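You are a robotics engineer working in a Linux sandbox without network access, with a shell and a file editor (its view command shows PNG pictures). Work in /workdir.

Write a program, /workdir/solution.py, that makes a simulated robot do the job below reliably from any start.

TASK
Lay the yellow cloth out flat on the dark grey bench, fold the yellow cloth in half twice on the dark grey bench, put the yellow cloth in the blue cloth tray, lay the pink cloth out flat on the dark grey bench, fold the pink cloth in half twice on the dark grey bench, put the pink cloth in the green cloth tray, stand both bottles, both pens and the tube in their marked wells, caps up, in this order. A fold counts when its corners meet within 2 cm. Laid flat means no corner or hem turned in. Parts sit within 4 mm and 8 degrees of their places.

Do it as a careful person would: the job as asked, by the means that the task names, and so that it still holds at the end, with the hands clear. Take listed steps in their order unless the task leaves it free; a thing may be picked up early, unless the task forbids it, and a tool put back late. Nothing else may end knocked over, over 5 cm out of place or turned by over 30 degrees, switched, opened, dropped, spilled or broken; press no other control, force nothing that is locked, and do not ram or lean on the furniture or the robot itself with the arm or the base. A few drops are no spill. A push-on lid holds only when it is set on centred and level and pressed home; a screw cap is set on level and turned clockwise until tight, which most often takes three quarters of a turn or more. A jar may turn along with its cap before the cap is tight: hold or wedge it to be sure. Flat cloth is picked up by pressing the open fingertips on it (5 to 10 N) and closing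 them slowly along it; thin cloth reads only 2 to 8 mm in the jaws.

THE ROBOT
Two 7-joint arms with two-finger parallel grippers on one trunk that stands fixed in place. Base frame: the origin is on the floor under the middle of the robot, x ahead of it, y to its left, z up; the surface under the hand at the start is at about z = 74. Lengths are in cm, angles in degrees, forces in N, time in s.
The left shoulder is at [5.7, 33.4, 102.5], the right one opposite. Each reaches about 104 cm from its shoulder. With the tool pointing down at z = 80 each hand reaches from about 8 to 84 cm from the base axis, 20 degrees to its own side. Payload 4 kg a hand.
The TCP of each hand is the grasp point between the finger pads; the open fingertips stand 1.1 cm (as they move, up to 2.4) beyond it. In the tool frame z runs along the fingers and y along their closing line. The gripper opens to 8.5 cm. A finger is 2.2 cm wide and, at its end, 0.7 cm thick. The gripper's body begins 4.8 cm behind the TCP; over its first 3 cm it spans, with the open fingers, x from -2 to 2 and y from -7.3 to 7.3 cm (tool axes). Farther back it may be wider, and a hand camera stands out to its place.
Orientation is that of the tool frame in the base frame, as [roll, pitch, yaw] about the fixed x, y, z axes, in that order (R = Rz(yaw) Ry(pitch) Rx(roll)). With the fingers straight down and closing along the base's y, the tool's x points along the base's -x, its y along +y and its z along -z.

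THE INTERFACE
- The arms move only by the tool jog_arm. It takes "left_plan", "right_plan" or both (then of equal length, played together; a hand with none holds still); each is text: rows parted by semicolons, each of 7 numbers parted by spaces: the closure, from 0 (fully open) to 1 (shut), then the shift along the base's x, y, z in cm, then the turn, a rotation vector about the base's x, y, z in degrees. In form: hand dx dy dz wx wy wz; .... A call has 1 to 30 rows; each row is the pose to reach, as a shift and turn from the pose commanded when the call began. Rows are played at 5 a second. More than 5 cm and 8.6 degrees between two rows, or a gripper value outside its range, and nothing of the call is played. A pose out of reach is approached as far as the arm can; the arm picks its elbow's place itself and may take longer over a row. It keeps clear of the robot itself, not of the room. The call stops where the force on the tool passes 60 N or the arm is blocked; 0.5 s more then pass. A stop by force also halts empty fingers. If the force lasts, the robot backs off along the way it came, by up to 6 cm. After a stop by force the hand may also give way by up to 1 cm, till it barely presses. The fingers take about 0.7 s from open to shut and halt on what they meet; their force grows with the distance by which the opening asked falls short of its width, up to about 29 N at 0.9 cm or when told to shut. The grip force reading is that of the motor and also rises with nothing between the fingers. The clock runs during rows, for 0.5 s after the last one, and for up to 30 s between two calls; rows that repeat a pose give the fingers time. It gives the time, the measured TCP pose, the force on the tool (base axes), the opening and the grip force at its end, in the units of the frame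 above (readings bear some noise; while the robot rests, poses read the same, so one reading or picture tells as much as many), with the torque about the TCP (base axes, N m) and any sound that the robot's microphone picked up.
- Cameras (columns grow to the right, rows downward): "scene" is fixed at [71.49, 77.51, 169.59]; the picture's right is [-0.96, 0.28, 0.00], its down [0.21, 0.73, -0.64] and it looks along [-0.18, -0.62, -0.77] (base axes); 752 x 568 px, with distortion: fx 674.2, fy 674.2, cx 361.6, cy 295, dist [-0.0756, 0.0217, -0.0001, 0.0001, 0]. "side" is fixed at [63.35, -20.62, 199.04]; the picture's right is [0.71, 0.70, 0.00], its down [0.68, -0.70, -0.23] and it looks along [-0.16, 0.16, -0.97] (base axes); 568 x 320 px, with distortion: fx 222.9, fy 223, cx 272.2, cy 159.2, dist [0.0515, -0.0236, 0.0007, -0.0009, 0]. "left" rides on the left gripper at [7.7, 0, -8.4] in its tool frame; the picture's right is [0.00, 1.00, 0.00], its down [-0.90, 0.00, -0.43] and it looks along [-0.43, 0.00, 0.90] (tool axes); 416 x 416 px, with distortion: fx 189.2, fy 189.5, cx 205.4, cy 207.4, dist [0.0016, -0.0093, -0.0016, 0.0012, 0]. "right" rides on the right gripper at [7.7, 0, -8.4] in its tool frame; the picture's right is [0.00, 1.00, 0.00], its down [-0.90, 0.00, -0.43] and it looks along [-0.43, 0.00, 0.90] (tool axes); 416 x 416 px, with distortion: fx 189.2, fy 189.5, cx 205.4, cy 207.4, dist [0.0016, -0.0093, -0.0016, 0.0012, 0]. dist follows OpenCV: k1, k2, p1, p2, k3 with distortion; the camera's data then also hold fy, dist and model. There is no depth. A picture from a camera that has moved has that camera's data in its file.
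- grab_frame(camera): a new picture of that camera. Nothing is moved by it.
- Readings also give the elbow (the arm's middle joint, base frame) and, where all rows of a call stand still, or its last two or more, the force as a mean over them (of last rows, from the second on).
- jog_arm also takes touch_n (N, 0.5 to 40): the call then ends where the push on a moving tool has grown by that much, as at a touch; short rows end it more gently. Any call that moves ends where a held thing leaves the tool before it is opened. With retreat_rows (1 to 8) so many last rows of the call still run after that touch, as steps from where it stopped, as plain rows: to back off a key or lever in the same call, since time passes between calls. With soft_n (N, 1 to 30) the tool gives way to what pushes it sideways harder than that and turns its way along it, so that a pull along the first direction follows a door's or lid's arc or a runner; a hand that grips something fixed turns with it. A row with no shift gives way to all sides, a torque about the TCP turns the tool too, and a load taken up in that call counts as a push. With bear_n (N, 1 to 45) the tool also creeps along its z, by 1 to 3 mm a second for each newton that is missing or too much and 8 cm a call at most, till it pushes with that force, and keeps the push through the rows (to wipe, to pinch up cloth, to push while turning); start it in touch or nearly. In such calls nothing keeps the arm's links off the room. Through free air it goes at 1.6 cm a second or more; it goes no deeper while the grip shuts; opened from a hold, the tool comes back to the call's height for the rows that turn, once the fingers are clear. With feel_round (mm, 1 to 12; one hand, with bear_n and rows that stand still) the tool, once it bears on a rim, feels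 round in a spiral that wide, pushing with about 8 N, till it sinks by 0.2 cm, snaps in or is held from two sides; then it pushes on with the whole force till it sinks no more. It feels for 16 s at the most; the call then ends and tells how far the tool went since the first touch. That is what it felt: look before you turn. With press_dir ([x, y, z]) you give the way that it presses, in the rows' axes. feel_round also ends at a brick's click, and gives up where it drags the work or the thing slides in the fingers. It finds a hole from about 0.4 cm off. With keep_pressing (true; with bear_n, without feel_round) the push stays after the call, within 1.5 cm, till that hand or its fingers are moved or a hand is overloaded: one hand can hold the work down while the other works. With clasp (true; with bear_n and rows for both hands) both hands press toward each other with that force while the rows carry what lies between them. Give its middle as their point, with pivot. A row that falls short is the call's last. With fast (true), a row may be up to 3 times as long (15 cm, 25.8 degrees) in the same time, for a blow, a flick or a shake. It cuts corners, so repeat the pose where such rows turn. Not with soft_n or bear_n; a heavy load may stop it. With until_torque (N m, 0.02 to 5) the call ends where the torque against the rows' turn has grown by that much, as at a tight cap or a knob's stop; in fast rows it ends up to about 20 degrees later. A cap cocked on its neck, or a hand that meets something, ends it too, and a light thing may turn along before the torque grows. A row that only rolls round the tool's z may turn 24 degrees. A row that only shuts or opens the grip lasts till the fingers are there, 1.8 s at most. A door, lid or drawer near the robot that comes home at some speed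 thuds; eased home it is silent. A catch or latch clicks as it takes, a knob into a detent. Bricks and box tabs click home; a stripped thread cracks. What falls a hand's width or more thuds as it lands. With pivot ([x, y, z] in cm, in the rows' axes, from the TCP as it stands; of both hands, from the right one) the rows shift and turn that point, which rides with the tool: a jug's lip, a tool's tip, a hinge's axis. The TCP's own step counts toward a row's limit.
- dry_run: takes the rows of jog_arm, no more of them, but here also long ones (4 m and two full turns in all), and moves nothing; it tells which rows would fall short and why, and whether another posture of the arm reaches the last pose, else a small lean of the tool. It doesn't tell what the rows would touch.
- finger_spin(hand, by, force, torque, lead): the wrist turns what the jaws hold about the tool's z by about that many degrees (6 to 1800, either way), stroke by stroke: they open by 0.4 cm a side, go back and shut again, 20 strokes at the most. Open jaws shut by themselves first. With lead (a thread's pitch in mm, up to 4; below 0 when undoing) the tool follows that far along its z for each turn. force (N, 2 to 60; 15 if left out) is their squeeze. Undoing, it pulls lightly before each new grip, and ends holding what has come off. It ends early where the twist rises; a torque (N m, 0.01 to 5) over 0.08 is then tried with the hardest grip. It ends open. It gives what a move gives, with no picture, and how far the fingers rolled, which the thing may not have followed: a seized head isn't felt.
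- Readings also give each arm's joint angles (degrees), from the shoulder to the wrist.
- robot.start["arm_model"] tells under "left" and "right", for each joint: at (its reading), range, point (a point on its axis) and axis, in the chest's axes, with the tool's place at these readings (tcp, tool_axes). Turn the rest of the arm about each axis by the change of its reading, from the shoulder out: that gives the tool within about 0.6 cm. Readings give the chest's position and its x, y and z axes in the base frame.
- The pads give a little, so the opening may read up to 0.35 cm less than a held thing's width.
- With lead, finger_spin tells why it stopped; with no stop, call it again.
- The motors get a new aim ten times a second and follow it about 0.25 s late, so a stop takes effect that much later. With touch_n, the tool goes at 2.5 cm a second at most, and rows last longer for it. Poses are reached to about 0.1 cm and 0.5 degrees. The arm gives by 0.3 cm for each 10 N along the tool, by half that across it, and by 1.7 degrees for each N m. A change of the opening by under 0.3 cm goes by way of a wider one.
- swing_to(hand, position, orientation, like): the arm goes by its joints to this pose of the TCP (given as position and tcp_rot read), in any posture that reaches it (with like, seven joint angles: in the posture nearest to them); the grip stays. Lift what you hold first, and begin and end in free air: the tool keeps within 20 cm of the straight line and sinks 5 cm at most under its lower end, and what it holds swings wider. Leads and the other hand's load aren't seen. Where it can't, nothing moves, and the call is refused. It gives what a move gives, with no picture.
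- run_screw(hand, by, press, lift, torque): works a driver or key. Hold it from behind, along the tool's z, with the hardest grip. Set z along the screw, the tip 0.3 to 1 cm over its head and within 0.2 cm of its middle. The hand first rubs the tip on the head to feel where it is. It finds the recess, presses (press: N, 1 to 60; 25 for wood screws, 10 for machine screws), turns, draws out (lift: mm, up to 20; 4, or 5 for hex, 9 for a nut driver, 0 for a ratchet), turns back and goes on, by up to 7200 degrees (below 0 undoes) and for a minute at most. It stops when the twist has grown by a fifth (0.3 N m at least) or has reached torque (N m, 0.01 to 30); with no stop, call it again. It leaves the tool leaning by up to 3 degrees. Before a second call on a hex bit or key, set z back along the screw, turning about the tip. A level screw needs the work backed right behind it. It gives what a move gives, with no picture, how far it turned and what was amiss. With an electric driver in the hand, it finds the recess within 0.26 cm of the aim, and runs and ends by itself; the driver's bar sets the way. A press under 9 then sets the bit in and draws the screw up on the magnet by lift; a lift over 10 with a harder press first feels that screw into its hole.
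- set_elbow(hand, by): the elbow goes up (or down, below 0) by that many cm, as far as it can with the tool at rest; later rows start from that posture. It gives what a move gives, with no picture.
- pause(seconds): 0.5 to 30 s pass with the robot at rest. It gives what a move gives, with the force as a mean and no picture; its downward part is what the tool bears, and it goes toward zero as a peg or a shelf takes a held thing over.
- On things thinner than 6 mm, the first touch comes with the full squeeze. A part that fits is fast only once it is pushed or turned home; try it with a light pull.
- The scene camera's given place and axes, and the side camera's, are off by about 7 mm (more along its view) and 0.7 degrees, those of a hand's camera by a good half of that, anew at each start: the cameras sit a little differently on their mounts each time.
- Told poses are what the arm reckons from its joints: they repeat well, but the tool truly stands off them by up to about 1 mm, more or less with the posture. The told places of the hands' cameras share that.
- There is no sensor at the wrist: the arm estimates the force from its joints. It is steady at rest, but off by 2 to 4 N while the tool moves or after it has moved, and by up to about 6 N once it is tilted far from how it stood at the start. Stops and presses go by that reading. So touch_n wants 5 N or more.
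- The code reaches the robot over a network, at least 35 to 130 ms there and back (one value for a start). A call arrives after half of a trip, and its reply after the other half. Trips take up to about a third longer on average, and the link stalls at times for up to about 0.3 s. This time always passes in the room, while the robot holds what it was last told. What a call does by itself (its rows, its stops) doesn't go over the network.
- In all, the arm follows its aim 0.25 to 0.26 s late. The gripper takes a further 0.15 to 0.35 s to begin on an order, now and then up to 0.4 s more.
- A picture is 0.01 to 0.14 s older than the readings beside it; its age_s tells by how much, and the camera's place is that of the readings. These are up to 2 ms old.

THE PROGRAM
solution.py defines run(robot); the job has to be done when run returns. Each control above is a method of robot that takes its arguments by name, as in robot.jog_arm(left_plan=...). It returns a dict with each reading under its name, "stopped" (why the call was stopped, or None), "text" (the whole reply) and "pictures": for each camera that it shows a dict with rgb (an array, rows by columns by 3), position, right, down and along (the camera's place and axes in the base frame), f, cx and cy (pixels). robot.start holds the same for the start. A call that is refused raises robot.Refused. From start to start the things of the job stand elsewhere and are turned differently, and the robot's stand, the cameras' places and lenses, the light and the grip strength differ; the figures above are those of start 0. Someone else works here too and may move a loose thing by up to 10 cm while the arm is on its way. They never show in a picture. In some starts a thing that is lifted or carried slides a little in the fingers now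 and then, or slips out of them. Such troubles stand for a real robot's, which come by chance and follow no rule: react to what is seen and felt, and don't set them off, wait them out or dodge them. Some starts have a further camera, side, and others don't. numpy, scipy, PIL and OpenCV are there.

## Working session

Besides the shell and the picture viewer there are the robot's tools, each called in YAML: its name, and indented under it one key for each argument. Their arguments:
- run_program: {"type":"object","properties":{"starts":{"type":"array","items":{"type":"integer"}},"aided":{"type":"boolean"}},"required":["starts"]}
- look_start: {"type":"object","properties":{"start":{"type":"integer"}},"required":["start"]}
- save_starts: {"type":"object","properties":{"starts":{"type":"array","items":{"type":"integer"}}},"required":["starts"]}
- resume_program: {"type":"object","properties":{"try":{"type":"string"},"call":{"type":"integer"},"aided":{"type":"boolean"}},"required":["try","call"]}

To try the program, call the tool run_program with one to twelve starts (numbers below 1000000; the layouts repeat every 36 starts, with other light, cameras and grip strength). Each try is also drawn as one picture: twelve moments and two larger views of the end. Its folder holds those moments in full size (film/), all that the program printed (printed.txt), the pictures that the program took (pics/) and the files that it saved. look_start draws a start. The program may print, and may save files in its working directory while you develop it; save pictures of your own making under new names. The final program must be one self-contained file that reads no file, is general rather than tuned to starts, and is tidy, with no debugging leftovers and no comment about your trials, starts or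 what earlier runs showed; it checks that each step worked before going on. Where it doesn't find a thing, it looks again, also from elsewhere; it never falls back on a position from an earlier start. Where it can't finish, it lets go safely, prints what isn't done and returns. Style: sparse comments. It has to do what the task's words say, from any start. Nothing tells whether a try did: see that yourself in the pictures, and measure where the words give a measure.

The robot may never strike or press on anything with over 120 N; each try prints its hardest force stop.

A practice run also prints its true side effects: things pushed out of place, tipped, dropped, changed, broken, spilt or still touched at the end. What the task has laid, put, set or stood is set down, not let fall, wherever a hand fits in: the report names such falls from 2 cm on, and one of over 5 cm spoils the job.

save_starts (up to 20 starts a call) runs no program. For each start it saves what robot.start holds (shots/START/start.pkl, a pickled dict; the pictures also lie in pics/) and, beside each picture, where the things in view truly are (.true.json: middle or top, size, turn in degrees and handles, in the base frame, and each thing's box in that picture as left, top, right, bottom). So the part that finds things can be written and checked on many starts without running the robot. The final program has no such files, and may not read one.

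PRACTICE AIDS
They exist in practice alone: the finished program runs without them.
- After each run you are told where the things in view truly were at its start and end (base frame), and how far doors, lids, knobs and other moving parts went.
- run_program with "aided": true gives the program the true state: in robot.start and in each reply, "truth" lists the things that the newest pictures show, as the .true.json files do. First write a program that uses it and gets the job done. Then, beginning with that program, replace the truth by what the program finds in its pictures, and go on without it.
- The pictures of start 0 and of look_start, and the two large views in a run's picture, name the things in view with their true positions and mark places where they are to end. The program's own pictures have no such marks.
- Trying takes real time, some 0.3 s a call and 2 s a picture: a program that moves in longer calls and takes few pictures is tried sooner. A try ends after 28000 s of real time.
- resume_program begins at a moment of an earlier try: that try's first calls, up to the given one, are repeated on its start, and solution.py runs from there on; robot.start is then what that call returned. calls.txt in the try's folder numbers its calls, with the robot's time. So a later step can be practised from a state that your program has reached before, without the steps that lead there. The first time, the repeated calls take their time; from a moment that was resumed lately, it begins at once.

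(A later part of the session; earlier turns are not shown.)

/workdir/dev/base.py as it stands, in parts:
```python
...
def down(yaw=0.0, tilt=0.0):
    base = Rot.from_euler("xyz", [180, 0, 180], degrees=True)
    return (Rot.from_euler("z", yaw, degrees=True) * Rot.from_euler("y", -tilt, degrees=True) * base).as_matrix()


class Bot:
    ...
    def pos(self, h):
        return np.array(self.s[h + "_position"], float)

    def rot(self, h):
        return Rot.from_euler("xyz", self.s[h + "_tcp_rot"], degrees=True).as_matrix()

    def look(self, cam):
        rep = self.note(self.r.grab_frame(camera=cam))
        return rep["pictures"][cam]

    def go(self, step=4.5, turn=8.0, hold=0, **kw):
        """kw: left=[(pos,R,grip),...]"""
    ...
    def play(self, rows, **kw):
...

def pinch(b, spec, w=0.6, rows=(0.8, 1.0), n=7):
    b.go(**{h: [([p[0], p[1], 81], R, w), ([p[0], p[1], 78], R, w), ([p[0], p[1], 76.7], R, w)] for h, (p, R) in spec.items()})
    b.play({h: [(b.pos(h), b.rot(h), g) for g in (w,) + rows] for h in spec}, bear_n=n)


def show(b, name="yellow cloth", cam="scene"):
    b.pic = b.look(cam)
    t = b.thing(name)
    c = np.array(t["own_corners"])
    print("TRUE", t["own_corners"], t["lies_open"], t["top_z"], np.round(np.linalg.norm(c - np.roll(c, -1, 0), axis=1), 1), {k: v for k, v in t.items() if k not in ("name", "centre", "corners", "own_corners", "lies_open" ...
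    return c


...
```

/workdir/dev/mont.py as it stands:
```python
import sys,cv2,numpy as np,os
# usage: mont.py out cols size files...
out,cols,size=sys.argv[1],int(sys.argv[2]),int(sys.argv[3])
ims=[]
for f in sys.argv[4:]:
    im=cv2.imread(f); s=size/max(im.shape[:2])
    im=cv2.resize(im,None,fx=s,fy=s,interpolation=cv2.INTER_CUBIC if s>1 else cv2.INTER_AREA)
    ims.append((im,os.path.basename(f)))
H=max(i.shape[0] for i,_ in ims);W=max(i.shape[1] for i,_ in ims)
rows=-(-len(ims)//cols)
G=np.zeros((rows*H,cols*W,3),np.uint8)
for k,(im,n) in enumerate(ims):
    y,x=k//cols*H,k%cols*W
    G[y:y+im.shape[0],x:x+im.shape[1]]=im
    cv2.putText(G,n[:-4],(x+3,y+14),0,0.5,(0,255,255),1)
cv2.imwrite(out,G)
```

```bash
cd /workdir
python3 - <<'E'
s=open('/workdir/dev/base.py').read()
s=s.replace("def pinch(b, spec, w=0.6, rows=(0.8, 1.0), n=7):","def pinch(b, spec, w=0.55, rows=(0.75, 0.985, 0.948, 1.0), n=7):")
s=s.replace("for g in (w,) + rows] for h in spec}, bear_n=n)","for g in (w, w) + rows] for h in spec}, bear_n=n)\n    print('grip', [b.s[h + '_grip_force'] for h in spec])")
open('/workdir/dev/base.py','w').write(s)
E
cat > dev/e6.py <<'E'

def run(robot):
    b = Bot(robot)
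    b.grip["left"] = 0.55
    b.play({"left": [(b.pos("left") + [0.3, -0.3, 0], b.rot("left"), g) for g in (0.55, 0.55, 0.75, 0.985, 0.948, 1.0)]}, bear_n=7)
    print(b.s["left_grip_force"])
    x, y = 62, -2
    b.go(left=[(b.pos("left") + [0, 3, 12], None, None), ([x, y + 10, 108], down(0, 25), None)], right=[(b.pos("right") + [0, 0, 12], None, None), ([x, y - 10, 108], down(0, 25), None)], step=3.5)
    show(b)
    b.go(left=([x, y + 14, 108], None, None), right=([x, y - 14, 108], None, None), step=0.4, touch_n=5)
    show(b)
    b.look("left")
    yl, yr = b.pos("left")[1] - 0.3, b.pos("right")[1] + 0.3
    path = [(68, 106, 25), (68, 101, 25), (42, 78, 0), (40, 76.9, 0)]
    b.go(left=[([x, yl, z], down(0, t), None) for x, z, t in path], right=[([x, yr, z], down(0, t), None) for x, z, t in path], step=3)
    show(b)
    b.go(left=(None, None, 0.5), right=(None, None, 0.5))
    b.go(left=[([39, yl, 84], None, None), ([46, -2, 105], down(0), 0.0)], right=[([39, yr, 84], None, None), ([45, -32, 100], down(0), 0.0)])
    show(b, cam="left")
E
cat dev/base.py dev/e6.py > solution.py
```

```text
(no output)
```

resume_program:
  try: "runs/009_start1"
  call: 27
  aided: true

```text
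start 1: the program ran to its end; ended at 85 s after 11 calls; force stops 0; side effects: none; picture: runs/014_start1/film.png
truly, at the start (base frame, cm): yellow cloth middle [59.3, 11.5, 75.8], its own corners [[49.8, 13.5, 74.1], [53.0, 6.2, 74.1], [65.7, 11.9, 74.1], [58.2, 19.6, 74.1]], 31% lying open; dark grey bench top [58.8, 2.0, 74.0], turned -90.0 degrees; blue cloth tray top [59.3, -29.5, 74.4], turned -90.0 degrees; pink cloth middle [59.9, -9.4, 75.6], its own corners [[51.3, -13.9, 74.1], [58.2, -11.3, 74.1], [70.6, -13.4, 74.1], [59.1, -13.7, 74.9]], 30% lying open; green cloth tray top [36.8, -29.5, 74.4], turned -90.0 degrees; kit block middle [58.5, 33.6, 75.5], turned -76.0 degrees; alcohol bottle middle [47.9, 48.0, 78.7], turned 178.0 degrees; cleaner bottle middle [31.6, 20.6, 78.7], turned 7.0 degrees; swab tube middle [40.6, 38.6, 78.1], turned -144.0 degrees; flux pen middle [46.7, 26.4, 74.8], turned -9.0 degrees; oil pen middle [31.5, 34.1, 74.8], turned 36.0 degrees; green cloth tray middle [36.8, -29.5, 75.2], turned -90.0 degrees; blue cloth tray middle [59.3, -29.5, 75.2], turned -90.0 degrees
truly, at the end (base frame, cm): yellow cloth middle [50.4, -1.3, 74.7], its own corners [[58.3, 11.4, 74.1], [64.6, -9.4, 74.1], [38.8, -11.1, 75.0], [36.8, 4.4, 77.1]], 71% lying open; dark grey bench top [58.8, 2.0, 74.0], turned -90.0 degrees; blue cloth tray top [59.3, -29.5, 74.4], turned -90.0 degrees; pink cloth middle [76.6, -30.5, 75.8], its own corners [[71.1, -19.5, 74.1], [75.5, -35.7, 74.1], [72.7, -39.2, 74.1], [73.1, -30.4, 76.2]], 26% lying open; green cloth tray top [36.8, -29.5, 74.4], turned -90.0 degrees; kit block middle [58.5, 33.6, 75.5], turned -76.0 degrees; alcohol bottle middle [47.9, 48.0, 78.7], turned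 178.0 degrees; cleaner bottle middle [31.6, 20.6, 78.7], turned 7.0 degrees; swab tube middle [40.6, 38.6, 78.1], turned -144.0 degrees; flux pen middle [46.7, 26.4, 74.8], turned -9.0 degrees; oil pen middle [31.5, 34.1, 74.8], turned 36.0 degrees; green cloth tray middle [36.8, -29.5, 75.2], turned -90.0 degrees; blue cloth tray middle [59.3, -29.5, 75.2], turned -90.0 degrees
jog6 25/70.6 ('l', 48.66, -5.64, 76.54, 'F', 0.5, 0.6, 7.1, 'w', 0.17) 
26.4
jog12 12/73.5 ('l', 61.59, 6.67, 108.03, 'F', 2.3, -16.4, 2.7, 'w', 0.24) ('r', 61.56, -10.55, 108.08, 'F', 0.6, 16.8, -2.5, 'w', 0.31) 
TRUE [[60.9, 2.5, 80.2], [64.3, -11.8, 85.3], [60.8, -10.5, 106.2], [60.1, 5.9, 105.0]] 0.15 108.2 [15.6 21.2 16.5 25. ] {}
jog14 5/74.9 ('l', 61.44, 6.57, 108.18, 'F', 2.6, -5.1, 3.0, 'w', 0.17) ('r', 61.35, -10.2, 108.26, 'F', 0.2, 6.8, -1.9, 'w', 0.29) stopped in row 3 (left hand): the force on the tool changed 
TRUE [[59.9, 2.6, 80.2], [61.9, -10.9, 85.9], [60.5, -10.2, 106.4], [60.2, 5.9, 104.8]] 0.13 108.4 [14.8 20.6 16.2 24.8] {}
jog18 15/79.2 ('l', 40.35, 6.32, 77.31, 'F', 1.5, -3.6, 8.9, 'w', 0.19) ('r', 40.17, -10.15, 76.98, 'F', -0.4, 5.7, -0.7, 'w', 0.29) 
TRUE [[58.7, 10.8, 74.1], [64.6, -9.4, 74.1], [38.6, -10.1, 75.7], [37.9, 5.7, 74.7]] 0.69 76.9 [21.  26.1 15.8 21.4] {}
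jog1 9/82.1 ('l', 40.45, 6.13, 77.64, 'F', -1.2, 0.4, 0.8, 'w', 4.2) ('r', 40.23, -9.9, 77.13, 'F', -0.6, 0.4, 1.8, 'w', 4.27) 
jog9 6/84.5 ('l', 45.66, -1.37, 104.1, 'F', 0.7, -1.4, 1.2, 'w', 8.52) ('r', 44.94, -32.62, 99.75, 'F', -0.9, 0.9, 0.2, 'w', 8.47) 
TRUE [[58.3, 11.4, 74.1], [64.6, -9.4, 74.1], [38.8, -11.1, 75.0], [36.8, 4.4, 77.1]] 0.71 77.1 [21.7 25.9 15.8 22.8] {}
```

```bash
cd /workdir; python3 dev/mont.py v/a.png 2 700 $(ls runs/014_start1/pics/*.png | tail -4)
```

```text
(no output)
```

View /workdir/v/a.png

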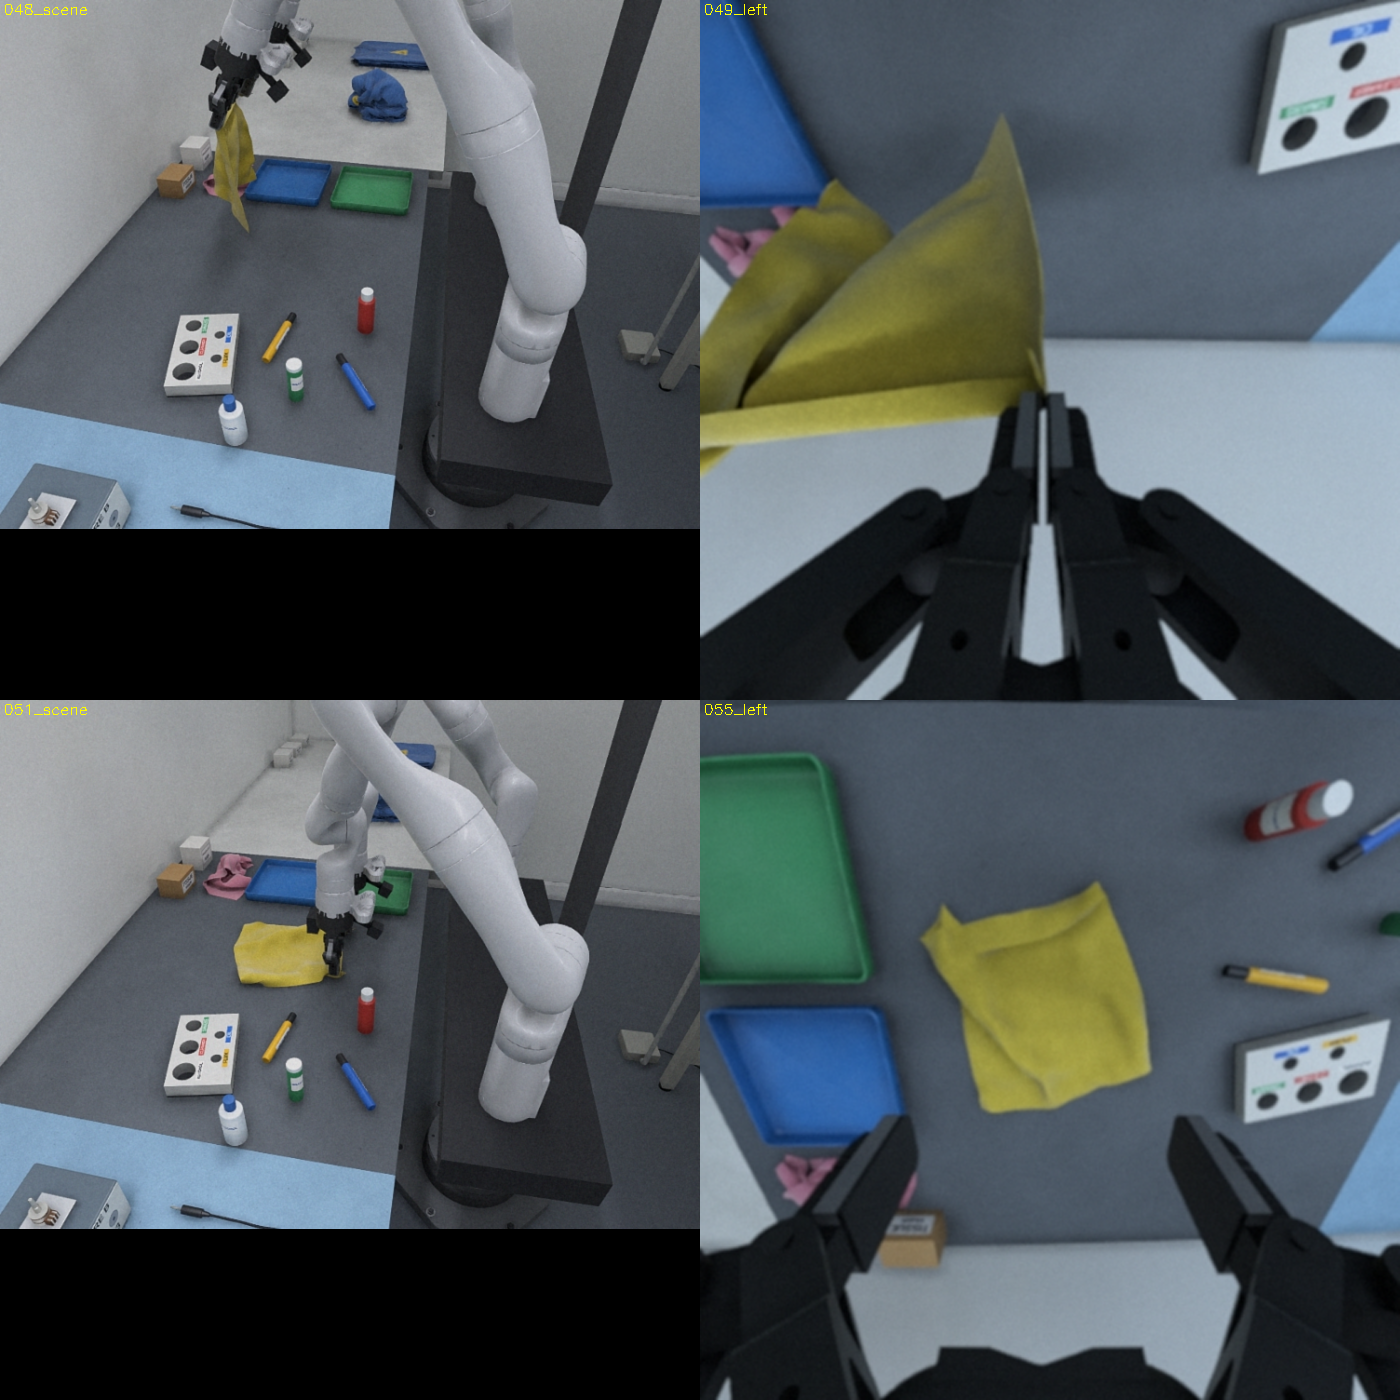

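```bash
cd /workdir; tail -1 runs/014_start1/calls.txt; cat > dev/e8.py <<'E'

def run(robot):
    b = Bot(robot)
    b.grip = {"left": 0.0, "right": 0.0}
    L, R = np.array([58.3, 11.4]), np.array([64.6, -9.4])
    u = (L - R) / np.linalg.norm(L - R); v = np.array([-u[1], u[0]])
    yaw = np.degrees(np.arctan2(u[1], u[0])) - 90
    b.go(left=([55, 12, 90], None, None), right=([60, -15, 90], None, None))
    pinch(b, {"left": (L - 2.4 * u + 1.4 * v, down(yaw)), "right": (R + 2.0 * u + 1.4 * v, down(yaw))}, w=0.62)
    x, y = 50, -2
    b.go(left=[(b.pos("left") + [0, 0, 8], None, None), ([x, y + 8.5, 106], down(0, 0), None)], right=[(b.pos("right") + [0, 0, 8], None, None), ([x, y - 8.5, 106], down(0, 0), None)], step=3.5)
    show(b)
    b.go(left=([x, y + 14, 106], None, None), right=([x, y - 14, 106], None, None), step=0.3, touch_n=5)
    show(b)
    b.look("left")
    yl, yr = b.pos("left")[1] - 0.4, b.pos("right")[1] + 0.4
    path = [(38, 104, 0), (38, 101, 0), (62, 78, 0), (64, 76.9, 0)]
    b.go(left=[([x, yl, z], down(0, t), None) for x, z, t in path], right=[([x, yr, z], down(0, t), None) for x, z, t in path], step=3)
    show(b)
    b.go(left=(None, None, 0.62), right=(None, None, 0.62))
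    b.go(left=[([64, yl, 84], None, None), ([46, -2, 105], down(0), 0.0)], right=[([64, yr, 84], None, None), ([45, -32, 100], down(0), 0.0)])
    show(b, cam="left")
E
cat dev/base.py dev/e8.py > solution.py
```

```text
38 84.5 s grab_frame
```

resume_program:
  try: "runs/014_start1"
  call: 38
  aided: true

```text
start 1: the program ran to its end; ended at 111 s after 13 calls; force stops 0; side effects: none; picture: runs/015_start1/film.png
truly, at the start (base frame, cm): yellow cloth middle [59.3, 11.5, 75.8], its own corners [[49.8, 13.5, 74.1], [53.0, 6.2, 74.1], [65.7, 11.9, 74.1], [58.2, 19.6, 74.1]], 31% lying open; dark grey bench top [58.8, 2.0, 74.0], turned -90.0 degrees; blue cloth tray top [59.3, -29.5, 74.4], turned -90.0 degrees; pink cloth middle [59.9, -9.4, 75.6], its own corners [[51.3, -13.9, 74.1], [58.2, -11.3, 74.1], [70.6, -13.4, 74.1], [59.1, -13.7, 74.9]], 30% lying open; green cloth tray top [36.8, -29.5, 74.4], turned -90.0 degrees; kit block middle [58.5, 33.6, 75.5], turned -76.0 degrees; alcohol bottle middle [47.9, 48.0, 78.7], turned 178.0 degrees; cleaner bottle middle [31.6, 20.6, 78.7], turned 7.0 degrees; swab tube middle [40.6, 38.6, 78.1], turned -144.0 degrees; flux pen middle [46.7, 26.4, 74.8], turned -9.0 degrees; oil pen middle [31.5, 34.1, 74.8], turned 36.0 degrees; green cloth tray middle [36.8, -29.5, 75.2], turned -90.0 degrees; blue cloth tray middle [59.3, -29.5, 75.2], turned -90.0 degrees
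truly, at the end (base frame, cm): yellow cloth middle [53.7, -0.3, 74.5], its own corners [[65.8, 4.2, 74.2], [65.8, -12.5, 74.1], [40.2, -13.6, 74.1], [43.2, 12.5, 74.1]], 85% lying open; dark grey bench top [58.8, 2.0, 74.0], turned -90.0 degrees; blue cloth tray top [59.3, -29.5, 74.4], turned -90.0 degrees; pink cloth middle [76.6, -30.5, 75.8], its own corners [[71.1, -19.5, 74.1], [75.5, -35.7, 74.1], [72.7, -39.2, 74.1], [73.1, -30.4, 76.2]], 26% lying open; green cloth tray top [36.8, -29.5, 74.4], turned -90.0 degrees; kit block middle [58.5, 33.6, 75.5], turned -76.0 degrees; alcohol bottle middle [47.9, 48.0, 78.7], turned 178.0 degrees; cleaner bottle middle [31.6, 20.6, 78.7], turned 7.0 degrees; swab tube middle [40.6, 38.6, 78.1], turned -144.0 degrees; flux pen middle [46.7, 26.4, 74.8], turned -9.0 degrees; oil pen middle [31.5, 34.1, 74.8], turned 36.0 degrees; green cloth tray middle [36.8, -29.5, 75.2], turned -90.0 degrees; blue cloth tray middle [59.3, -29.5, 75.2], turned -90.0 degrees
jog6 3/87.1 ('l', 55.01, 11.98, 89.96, 'F', -0.3, 1.1, 0.2, 'w', 8.52) ('r', 59.98, -15.05, 90.11, 'F', -0.4, 1.2, 0.3, 'w', 8.47) 
jog5 5/89.4 ('l', 57.71, 8.69, 76.74, 'F', -1.4, 1.3, 1.3, 'w', 3.29) ('r', 62.76, -7.78, 76.59, 'F', -1.2, -0.7, 1.0, 'w', 3.19) 
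jog6 35/97.0 ('l', 57.88, 8.34, 76.57, 'F', 0.9, -2.3, 6.2, 'w', 0.24) ('r', 62.74, -7.39, 76.57, 'F', -1.6, 3.6, 7.4, 'w', 0.84) 
grip [26.8, 26.3]
jog11 14/99.8 ('l', 49.62, 6.21, 105.49, 'F', 0.8, -8.8, 0.9, 'w', 0.24) ('r', 49.86, -10.21, 105.5, 'F', 0.8, 9.9, 0.8, 'w', 0.24) 
TRUE [[51.8, 6.2, 98.3], [50.4, -10.6, 101.8], [43.4, -12.7, 81.4], [40.9, 12.4, 82.8]] 0.26 104.7 [17.2 21.7 25.3 19.9] {}
jog20 4/101.1 ('l', 49.63, 6.09, 105.41, 'F', -0.1, -2.9, 0.7, 'w', 0.24) ('r', 49.86, -10.07, 105.47, 'F', 1.5, 2.7, -1.6, 'w', 0.24) stopped in row 3 (left hand): the force on the tool changed 
TRUE [[51.8, 6.1, 98.2], [50.4, -10.5, 101.8], [44.5, -12.4, 81.2], [43.7, 12.8, 82.3]] 0.21 104.6 [17.  21.5 25.2 19.1] {}
jog18 16/105.6 ('l', 64.12, 5.95, 76.8, 'F', -1.0, -0.8, 1.0, 'w', 0.24) ('r', 64.23, -9.9, 77.09, 'F', 0.0, 1.6, 4.8, 'w', 0.24) 
TRUE [[65.8, 4.0, 74.1], [64.7, -11.1, 74.1], [40.1, -13.6, 74.1], [43.2, 12.5, 74.1]] 0.82 76.9 [15.1 24.7 26.3 24.1] {}
jog1 6/107.8 ('l', 64.11, 5.95, 76.85, 'F', -0.2, 0.6, 0.2, 'w', 3.24) ('r', 64.27, -9.88, 77.13, 'F', 0.0, 1.0, 0.6, 'w', 3.24) 
jog10 4/111.1 ('l', 46.1, -1.94, 104.9, 'F', -1.0, 0.7, 1.3, 'w', 8.47) ('r', 44.86, -32.06, 99.68, 'F', -1.4, -0.3, 2.2, 'w', 8.47) 
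TRUE [[65.8, 4.2, 74.2], [65.8, -12.5, 74.1], [40.2, -13.6, 74.1], [43.2, 12.5, 74.1]] 0.85 76.9 [16.7 25.6 26.3 24.1] {}
```

```bash
cd /workdir && cat dev/base.py && ls dev runs runs/015_start1 runs/015_start1/pics && cat runs/015_start1/calls.txt
```

```text
import math
import time
import numpy as np
import cv2
from scipy.spatial.transform import Rotation as Rot

Z0 = 74.0
HANDS = ("left", "right")


def down(yaw=0.0, tilt=0.0):
    base = Rot.from_euler("xyz", [180, 0, 180], degrees=True)
    return (Rot.from_euler("z", yaw, degrees=True) * Rot.from_euler("y", -tilt, degrees=True) * base).as_matrix()


class Bot:
    def __init__(self, robot):
        self.r = robot
        self.s = dict(robot.start)
        self.grip = {h: 0.0 if self.s[h + "_gripper_width"] > 8 else 1.0 for h in HANDS}
        self.truth = robot.start.get("truth")

    def note(self, rep):
        self.s.update(rep)
        if rep.get("truth"):
            self.truth = rep["truth"]
        return rep

    def pos(self, h):
        return np.array(self.s[h + "_position"], float)

    def rot(self, h):
        return Rot.from_euler("xyz", self.s[h + "_tcp_rot"], degrees=True).as_matrix()

    def look(self, cam):
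        rep = self.note(self.r.grab_frame(camera=cam))
        return rep["pictures"][cam]

    def go(self, step=4.5, turn=8.0, hold=0, **kw):
        """kw: left=[(pos,R,grip),...]"""
        ways = {h: kw.pop(h) for h in HANDS if h in kw}
        ways = {h: (w if isinstance(w, list) else [w]) for h, w in ways.items()}
        n = len(next(iter(ways.values())))
        cur = {h: (self.pos(h), self.rot(h), self.grip[h]) for h in ways}
        rows = {h: [] for h in ways}
        for i in range(n):
            nxt = {}
            k = 1
            for h in ways:
                p, R, g = ways[h][i]
                p = cur[h][0] if p is None else np.array(p, float)
                R = cur[h][1] if R is None else R
                g = cur[h][2] if g is None else g
                nxt[h] = (p, R, g)
                a = np.degrees(Rot.from_matrix(R @ cur[h][1].T).magnitude())
                k = max(k, math.ceil(np.linalg.norm(p - cur[h][0]) / step), math.ceil(a / turn))
            for h in ways:
                rv = Rot.from_matrix(nxt[h][1] @ cur[h][1].T).as_rotvec()
                for j in range(1, k + 1):
                    f = j / k
                    rows[h].append((cur[h][0] + f * (nxt[h][0] - cur[h][0]), Rot.from_rotvec(rv * f).as_matrix() @ cur[h][1], cur[h][2] + f * (nxt[h][2] - cur[h][2])))
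            cur = nxt
        for h in rows:
            rows[h] += [rows[h][-1]] * hold
        return self.play(rows, **kw)

    def play(self, rows, **kw):
        n = len(next(iter(rows.values())))
        for a in range(0, n, 30):
            plans = {}
            for h in rows:
                p0, R0 = self.pos(h), self.rot(h)
                txt = []
                for p, R, g in rows[h][a:a + 30]:
                    rv = Rot.from_matrix(R @ R0.T).as_rotvec(degrees=True)
                    txt.append(" ".join("%.3f" % v for v in [g, *(p - p0), *rv]))
                    self.grip[h] = g
                plans[h + "_plan"] = "; ".join(txt)
            t = time.time()
            rep = self.note(self.r.jog_arm(**plans, **kw))
            if VERB: print("jog%d %.0f/%.1f" % (len(txt), time.time() - t, rep["clock"]), *[(h[0], *rep[h + "_position"], "F", *rep[h + "_force"], "w", rep[h + "_gripper_width"]) for h in rows], (rep["stopped"] or "")[:60])
            if rep["stopped"]:
                break
        return rep

    def thing(self, name):
        tr = self.truth
        if isinstance(tr, dict):
            tr = tr.get("things", tr)
        for t in tr:
            if t["name"] == name and "centre" in t:
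                return t


VERB = True
HUE = {"yellow": (42.0, 56.0, 0.4), "pink": (-22.0, -2.5, 0.2), "green": (115.0, 150.0, 0.22), "blue": (203.0, 218.0, 0.45)}


def project(pic, pts):
    d = np.asarray(pts, float) - pic["position"]
    z = np.maximum(d @ pic["along"], 1e-3)
    x, y = d @ pic["right"] / z, d @ pic["down"] / z
    k1, k2, p1, p2, _ = pic["dist"]
    r = np.minimum(x * x + y * y, 3.0)
    f = 1 + k1 * r + k2 * r * r
    u = x * f + 2 * p1 * x * y + p2 * (r + 2 * x * x)
    v = y * f + p1 * (r + 2 * y * y) + 2 * p2 * x * y
    return np.stack([pic["f"] * u + pic["cx"], pic["fy"] * v + pic["cy"]], -1)


def balanced(pic):
    im = pic["rgb"].astype(np.float32)
    top = im[:235].reshape(-1, 3)
    dull = top[(top.max(1) - top.min(1) < 0.22 * top.max(1)) & (top.max(1) < 160) & (top.max(1) > 45)]
    return im / np.median(dull, axis=0)


X0, Y0, RES = 15.0, -65.0, 0.2
GRID = np.stack(np.meshgrid(X0 + RES * np.arange(450), Y0 + RES * np.arange(650), indexing="ij"), -1)


def ortho(pic, z=Z0 + 0.2):
    uv = project(pic, np.dstack([GRID, np.full(GRID.shape[:2], z)])).astype(np.float32)
    im = cv2.remap(balanced(pic), uv[..., 0], uv[..., 1], cv2.INTER_LINEAR)
    return im


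def mask_of(im, colour):
    hsv = cv2.cvtColor(cv2.GaussianBlur(im, (0, 0), 0.8), cv2.COLOR_RGB2HSV)
    lo, hi, sat = HUE[colour]
    m = ((hsv[..., 0] - lo) % 360 < hi - lo) & (hsv[..., 1] > sat) & (hsv[..., 2] > 0.4)
    m = cv2.morphologyEx(m.astype(np.uint8), cv2.MORPH_CLOSE, np.ones((3, 3), np.uint8))
    n, lab, st, _ = cv2.connectedComponentsWithStats(m)
    return lab == 1 + np.argmax(st[1:, 4])


def pinch(b, spec, w=0.55, rows=(0.75, 0.985, 0.948, 1.0), n=7):
    b.go(**{h: [([p[0], p[1], 81], R, w), ([p[0], p[1], 78], R, w), ([p[0], p[1], 76.7], R, w)] for h, (p, R) in spec.items()})
    b.play({h: [(b.pos(h), b.rot(h), g) for g in (w, w) + rows] for h in spec}, bear_n=n)
    print('grip', [b.s[h + '_grip_force'] for h in spec])


def show(b, name="yellow cloth", cam="scene"):
    b.pic = b.look(cam)
    t = b.thing(name)
    c = np.array(t["own_corners"])
    print("TRUE", t["own_corners"], t["lies_open"], t["top_z"], np.round(np.linalg.norm(c - np.roll(c, -1, 0), axis=1), 1), {k: v for k, v in t.items() if k not in ("name", "centre", "corners", "own_corners", "lies_open", "top_z", "box")})
    return c


def inward(m, c):
    P = GRID[m]
    d = P[np.linalg.norm(P - c[:2], axis=1) < 3.5].mean(0) - c[:2]
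    return d / np.linalg.norm(d)


def yaw_for(d, near):
    a = np.degrees(np.arctan2(d[1], d[0]))
    return (a - near + 90) % 180 - 90 + near
dev:
base.py
col.py
e1.py
e2.py
e3.py
e4.py
e5.py
e6.py
e7.py
e8.py
lay.py
mont.py
ov.py
reach.py
stat.py

runs:
002_start1
004_start0
005_start0
005_start1
005_start18
005_start22
006_start1
006_start4
007_start1
008_start1
009_start1
010_start1
011_start1
012_start1
013_start1
014_start1
015_start1

runs/015_start1:
calls.txt
film
film.png
pics
printed.txt
solution.py

runs/015_start1/pics:
057_left.json
057_left.png
063_scene.json
063_scene.png
065_scene.json
065_scene.png
066_left.json
066_left.png
068_scene.json
068_scene.png
071_left.json
071_left.png
1 5.4 s jog_arm
2 9.1 s jog_arm
3 10.9 s jog_arm
4 14.3 s jog_arm
5 14.4 s grab_frame
6 18.4 s jog_arm
7 25.2 s jog_arm
8 29.2 s jog_arm
9 29.3 s grab_frame
10 31.3 s jog_arm
11 33.3 s jog_arm
12 36.0 s jog_arm
13 36.1 s grab_frame
14 39.3 s jog_arm
15 39.4 s grab_frame
16 39.5 s grab_frame
17 42.0 s jog_arm
18 46.3 s jog_arm
19 47.9 s jog_arm
20 50.0 s jog_arm
21 50.1 s grab_frame
22 52.1 s jog_arm
23 55.3 s jog_arm
24 58.9 s jog_arm
25 60.2 s jog_arm
26 60.3 s grab_frame
27 63.2 s jog_arm
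28 70.6 s jog_arm
29 73.5 s jog_arm
30 73.6 s grab_frame
31 74.9 s jog_arm
32 75.0 s grab_frame
33 75.1 s grab_frame
34 79.2 s jog_arm
35 79.3 s grab_frame
36 82.1 s jog_arm
37 84.5 s jog_arm
38 84.5 s grab_frame
39 87.1 s jog_arm
40 89.4 s jog_arm
41 97.0 s jog_arm
42 99.8 s jog_arm
43 99.9 s grab_frame
44 101.1 s jog_arm
45 101.2 s grab_frame
46 101.3 s grab_frame
47 105.6 s jog_arm
48 105.7 s grab_frame
49 107.8 s jog_arm
50 111.1 s jog_arm
51 111.2 s grab_frame
```

```bash
cd /workdir && cat dev/e8.py && python dev/mont.py v/a.png 3 500 runs/015_start1/pics/*.png; cat shots/1/pics/000_scene.true.json | head -c 6000
```

```text
def run(robot):
    b = Bot(robot)
    b.grip = {"left": 0.0, "right": 0.0}
    L, R = np.array([58.3, 11.4]), np.array([64.6, -9.4])
    u = (L - R) / np.linalg.norm(L - R); v = np.array([-u[1], u[0]])
    yaw = np.degrees(np.arctan2(u[1], u[0])) - 90
    b.go(left=([55, 12, 90], None, None), right=([60, -15, 90], None, None))
    pinch(b, {"left": (L - 2.4 * u + 1.4 * v, down(yaw)), "right": (R + 2.0 * u + 1.4 * v, down(yaw))}, w=0.62)
    x, y = 50, -2
    b.go(left=[(b.pos("left") + [0, 0, 8], None, None), ([x, y + 8.5, 106], down(0, 0), None)], right=[(b.pos("right") + [0, 0, 8], None, None), ([x, y - 8.5, 106], down(0, 0), None)], step=3.5)
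    show(b)
    b.go(left=([x, y + 14, 106], None, None), right=([x, y - 14, 106], None, None), step=0.3, touch_n=5)
    show(b)
    b.look("left")
    yl, yr = b.pos("left")[1] - 0.4, b.pos("right")[1] + 0.4
    path = [(38, 104, 0), (38, 101, 0), (62, 78, 0), (64, 76.9, 0)]
    b.go(left=[([x, yl, z], down(0, t), None) for x, z, t in path], right=[([x, yr, z], down(0, t), None) for x, z, t in path], step=3)
    show(b)
    b.go(left=(None, None, 0.62), right=(None, None, 0.62))
    b.go(left=[([64, yl, 84], None, None), ([46, -2, 105], down(0), 0.0)], right=[([64, yr, 84], None, None), ([45, -32, 100], down(0), 0.0)])
    show(b, cam="left")
{"time_s": 0.0, "things": [{"name": "yellow cloth", "centre": [59.3, 11.5, 75.8], "corners": [[70.8, 7.4, 75.3], [62.9, 18.5, 74.1], [49.8, 13.5, 74.1], [53.0, 6.2, 74.1]], "top_z": 80.7, "own_corners": [[49.8, 13.5, 74.1], [53.0, 6.2, 74.1], [65.7, 11.9, 74.1], [58.2, 19.6, 74.1]], "lies_open": 0.31, "box": [211, 263, 303, 330]}, {"name": "dark grey bench", "top": [58.8, 2.0, 74.0], "size": [95.0, 71.0], "yaw": -90.0}, {"name": "blue cloth tray", "top": [59.3, -29.5, 74.4], "size": [18.9, 18.9], "yaw": -90.0}, {"name": "pink cloth", "centre": [59.9, -9.4, 75.6], "corners": [[71.1, -7.8, 75.8], [49.3, -6.2, 75.3], [51.3, -13.9, 74.1], [70.6, -13.4, 74.1]], "top_z": 79.2, "own_corners": [[51.3, -13.9, 74.1], [58.2, -11.3, 74.1], [70.6, -13.4, 74.1], [59.1, -13.7, 74.9]], "lies_open": 0.3, "box": [236, 220, 331, 258]}, {"name": "green cloth tray", "top": [36.8, -29.5, 74.4], "size": [18.9, 18.9], "yaw": -90.0}, {"name": "kit block", "centre": [58.5, 33.6, 75.5], "size": [17.0, 11.0, 3.0], "yaw": -76.0, "tilt": 0, "foot_top_z": [74.0, 77.0], "box": [176, 337, 258, 428]}, {"name": "alcohol bottle", "centre": [47.9, 48.0, 78.7], "size":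 [3.6, 3.6, 9.4], "yaw": 178.0, "tilt": 0, "foot_top_z": [74.0, 83.4], "box": [234, 423, 267, 479]}, {"name": "cleaner bottle", "centre": [31.6, 20.6, 78.7], "size": [3.1, 3.1, 9.5], "yaw": 7.0, "tilt": 0, "foot_top_z": [74.0, 83.5], "box": [383, 309, 403, 359]}, {"name": "swab tube", "centre": [40.6, 38.6, 78.1], "size": [2.6, 2.6, 8.2], "yaw": -144.0, "tilt": 0, "foot_top_z": [74.0, 82.2], "box": [307, 385, 327, 432]}, {"name": "flux pen", "centre": [46.7, 26.4, 74.8], "size": [1.6, 1.6, 12.5], "yaw": -9.0, "tilt": 90, "foot_top_z": [73.9, 75.7], "box": [281, 335, 319, 390]}, {"name": "oil pen", "centre": [31.5, 34.1, 74.8], "size": [1.6, 1.6, 12.5], "yaw": 36.0, "tilt": 90, "foot_top_z": [73.9, 75.7], "box": [361, 379, 404, 441]}, {"name": "green cloth tray", "centre": [36.8, -29.5, 75.2], "size": [19.5, 19.5, 2.5], "yaw": -90.0, "tilt": 0, "foot_top_z": [74.0, 76.5], "box": [355, 178, 444, 232]}, {"name": "blue cloth tray", "centre": [59.3, -29.5, 75.2], "size": [19.5, 19.5, 2.5], "yaw": -90.0, "tilt": 0, "foot_top_z": [74.0, 76.5], "box": [262, 171, 356, 222]}]}
```

View /workdir/v/a.png

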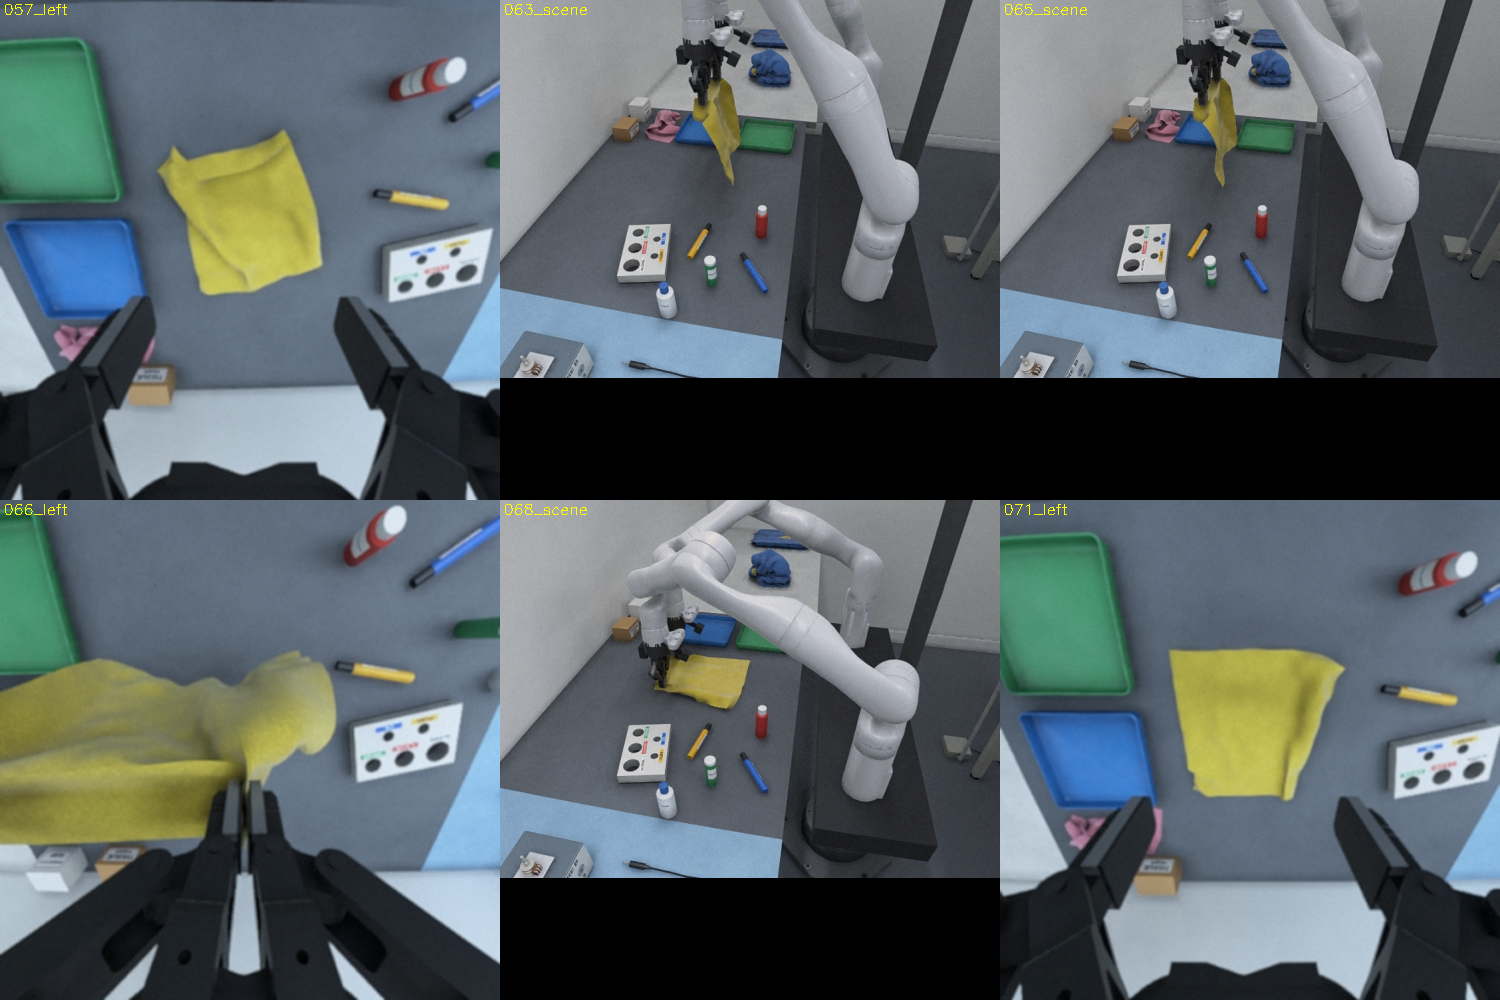

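```bash
cd /workdir && cat > dev/e9.py <<'EOF'


def run(robot):
    b = Bot(robot)
    b.grip = {"left": 0.0, "right": 0.0}
    L, R = np.array([43.2, 12.5]), np.array([40.2, -13.6])
    u = (L - R) / np.linalg.norm(L - R); v = np.array([u[1], -u[0]])
    yaw = np.degrees(np.arctan2(u[1], u[0])) - 90
    b.go(left=([45, 12, 90], None, None), right=([42, -15, 90], None, None))
    pinch(b, {"left": (L - 3.0 * u + 1.4 * v, down(yaw)), "right": (R + 2.2 * u + 1.4 * v, down(yaw))}, w=0.62)
    x, y = 60, -1
    b.go(left=[(b.pos("left") + [3, -1.5, 8], None, None), ([x, y + 8.7, 104], down(0, 0), None)], right=[(b.pos("right") + [3, 1.5, 8], None, None), ([x, y - 8.7, 104], down(0, 0), None)], step=3.5)
    b.go(left=([x, y + 14, 104], None, None), right=([x, y - 14, 104], None, None), step=0.3, touch_n=5)
    show(b)
    yl, yr = b.pos("left")[1] - 0.4, b.pos("right")[1] + 0.4
    path = [(66, 103, 0), (66, 100, 0), (44, 78, 0), (42, 76.7, 0)]
    b.go(left=[([x, yl, z], down(0, t), None) for x, z, t in path], right=[([x, yr, z], down(0, t), None) for x, z, t in path], step=3)
    show(b)
    b.go(left=([42, yl + 1.7, 76.6], None, 0.6), right=([42, yr - 1.7, 76.6], None, 0.6), step=0.4, hold=2)
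    b.go(left=[([42, yl + 1.7, 84], None, None), ([48, -2, 105], down(0), 0.0)], right=[([42, yr - 1.7, 84], None, None), ([45, -32, 100], down(0), 0.0)])
    show(b, cam="left")
EOF
cat dev/base.py dev/e9.py > solution.py
```

```text
(no output)
```

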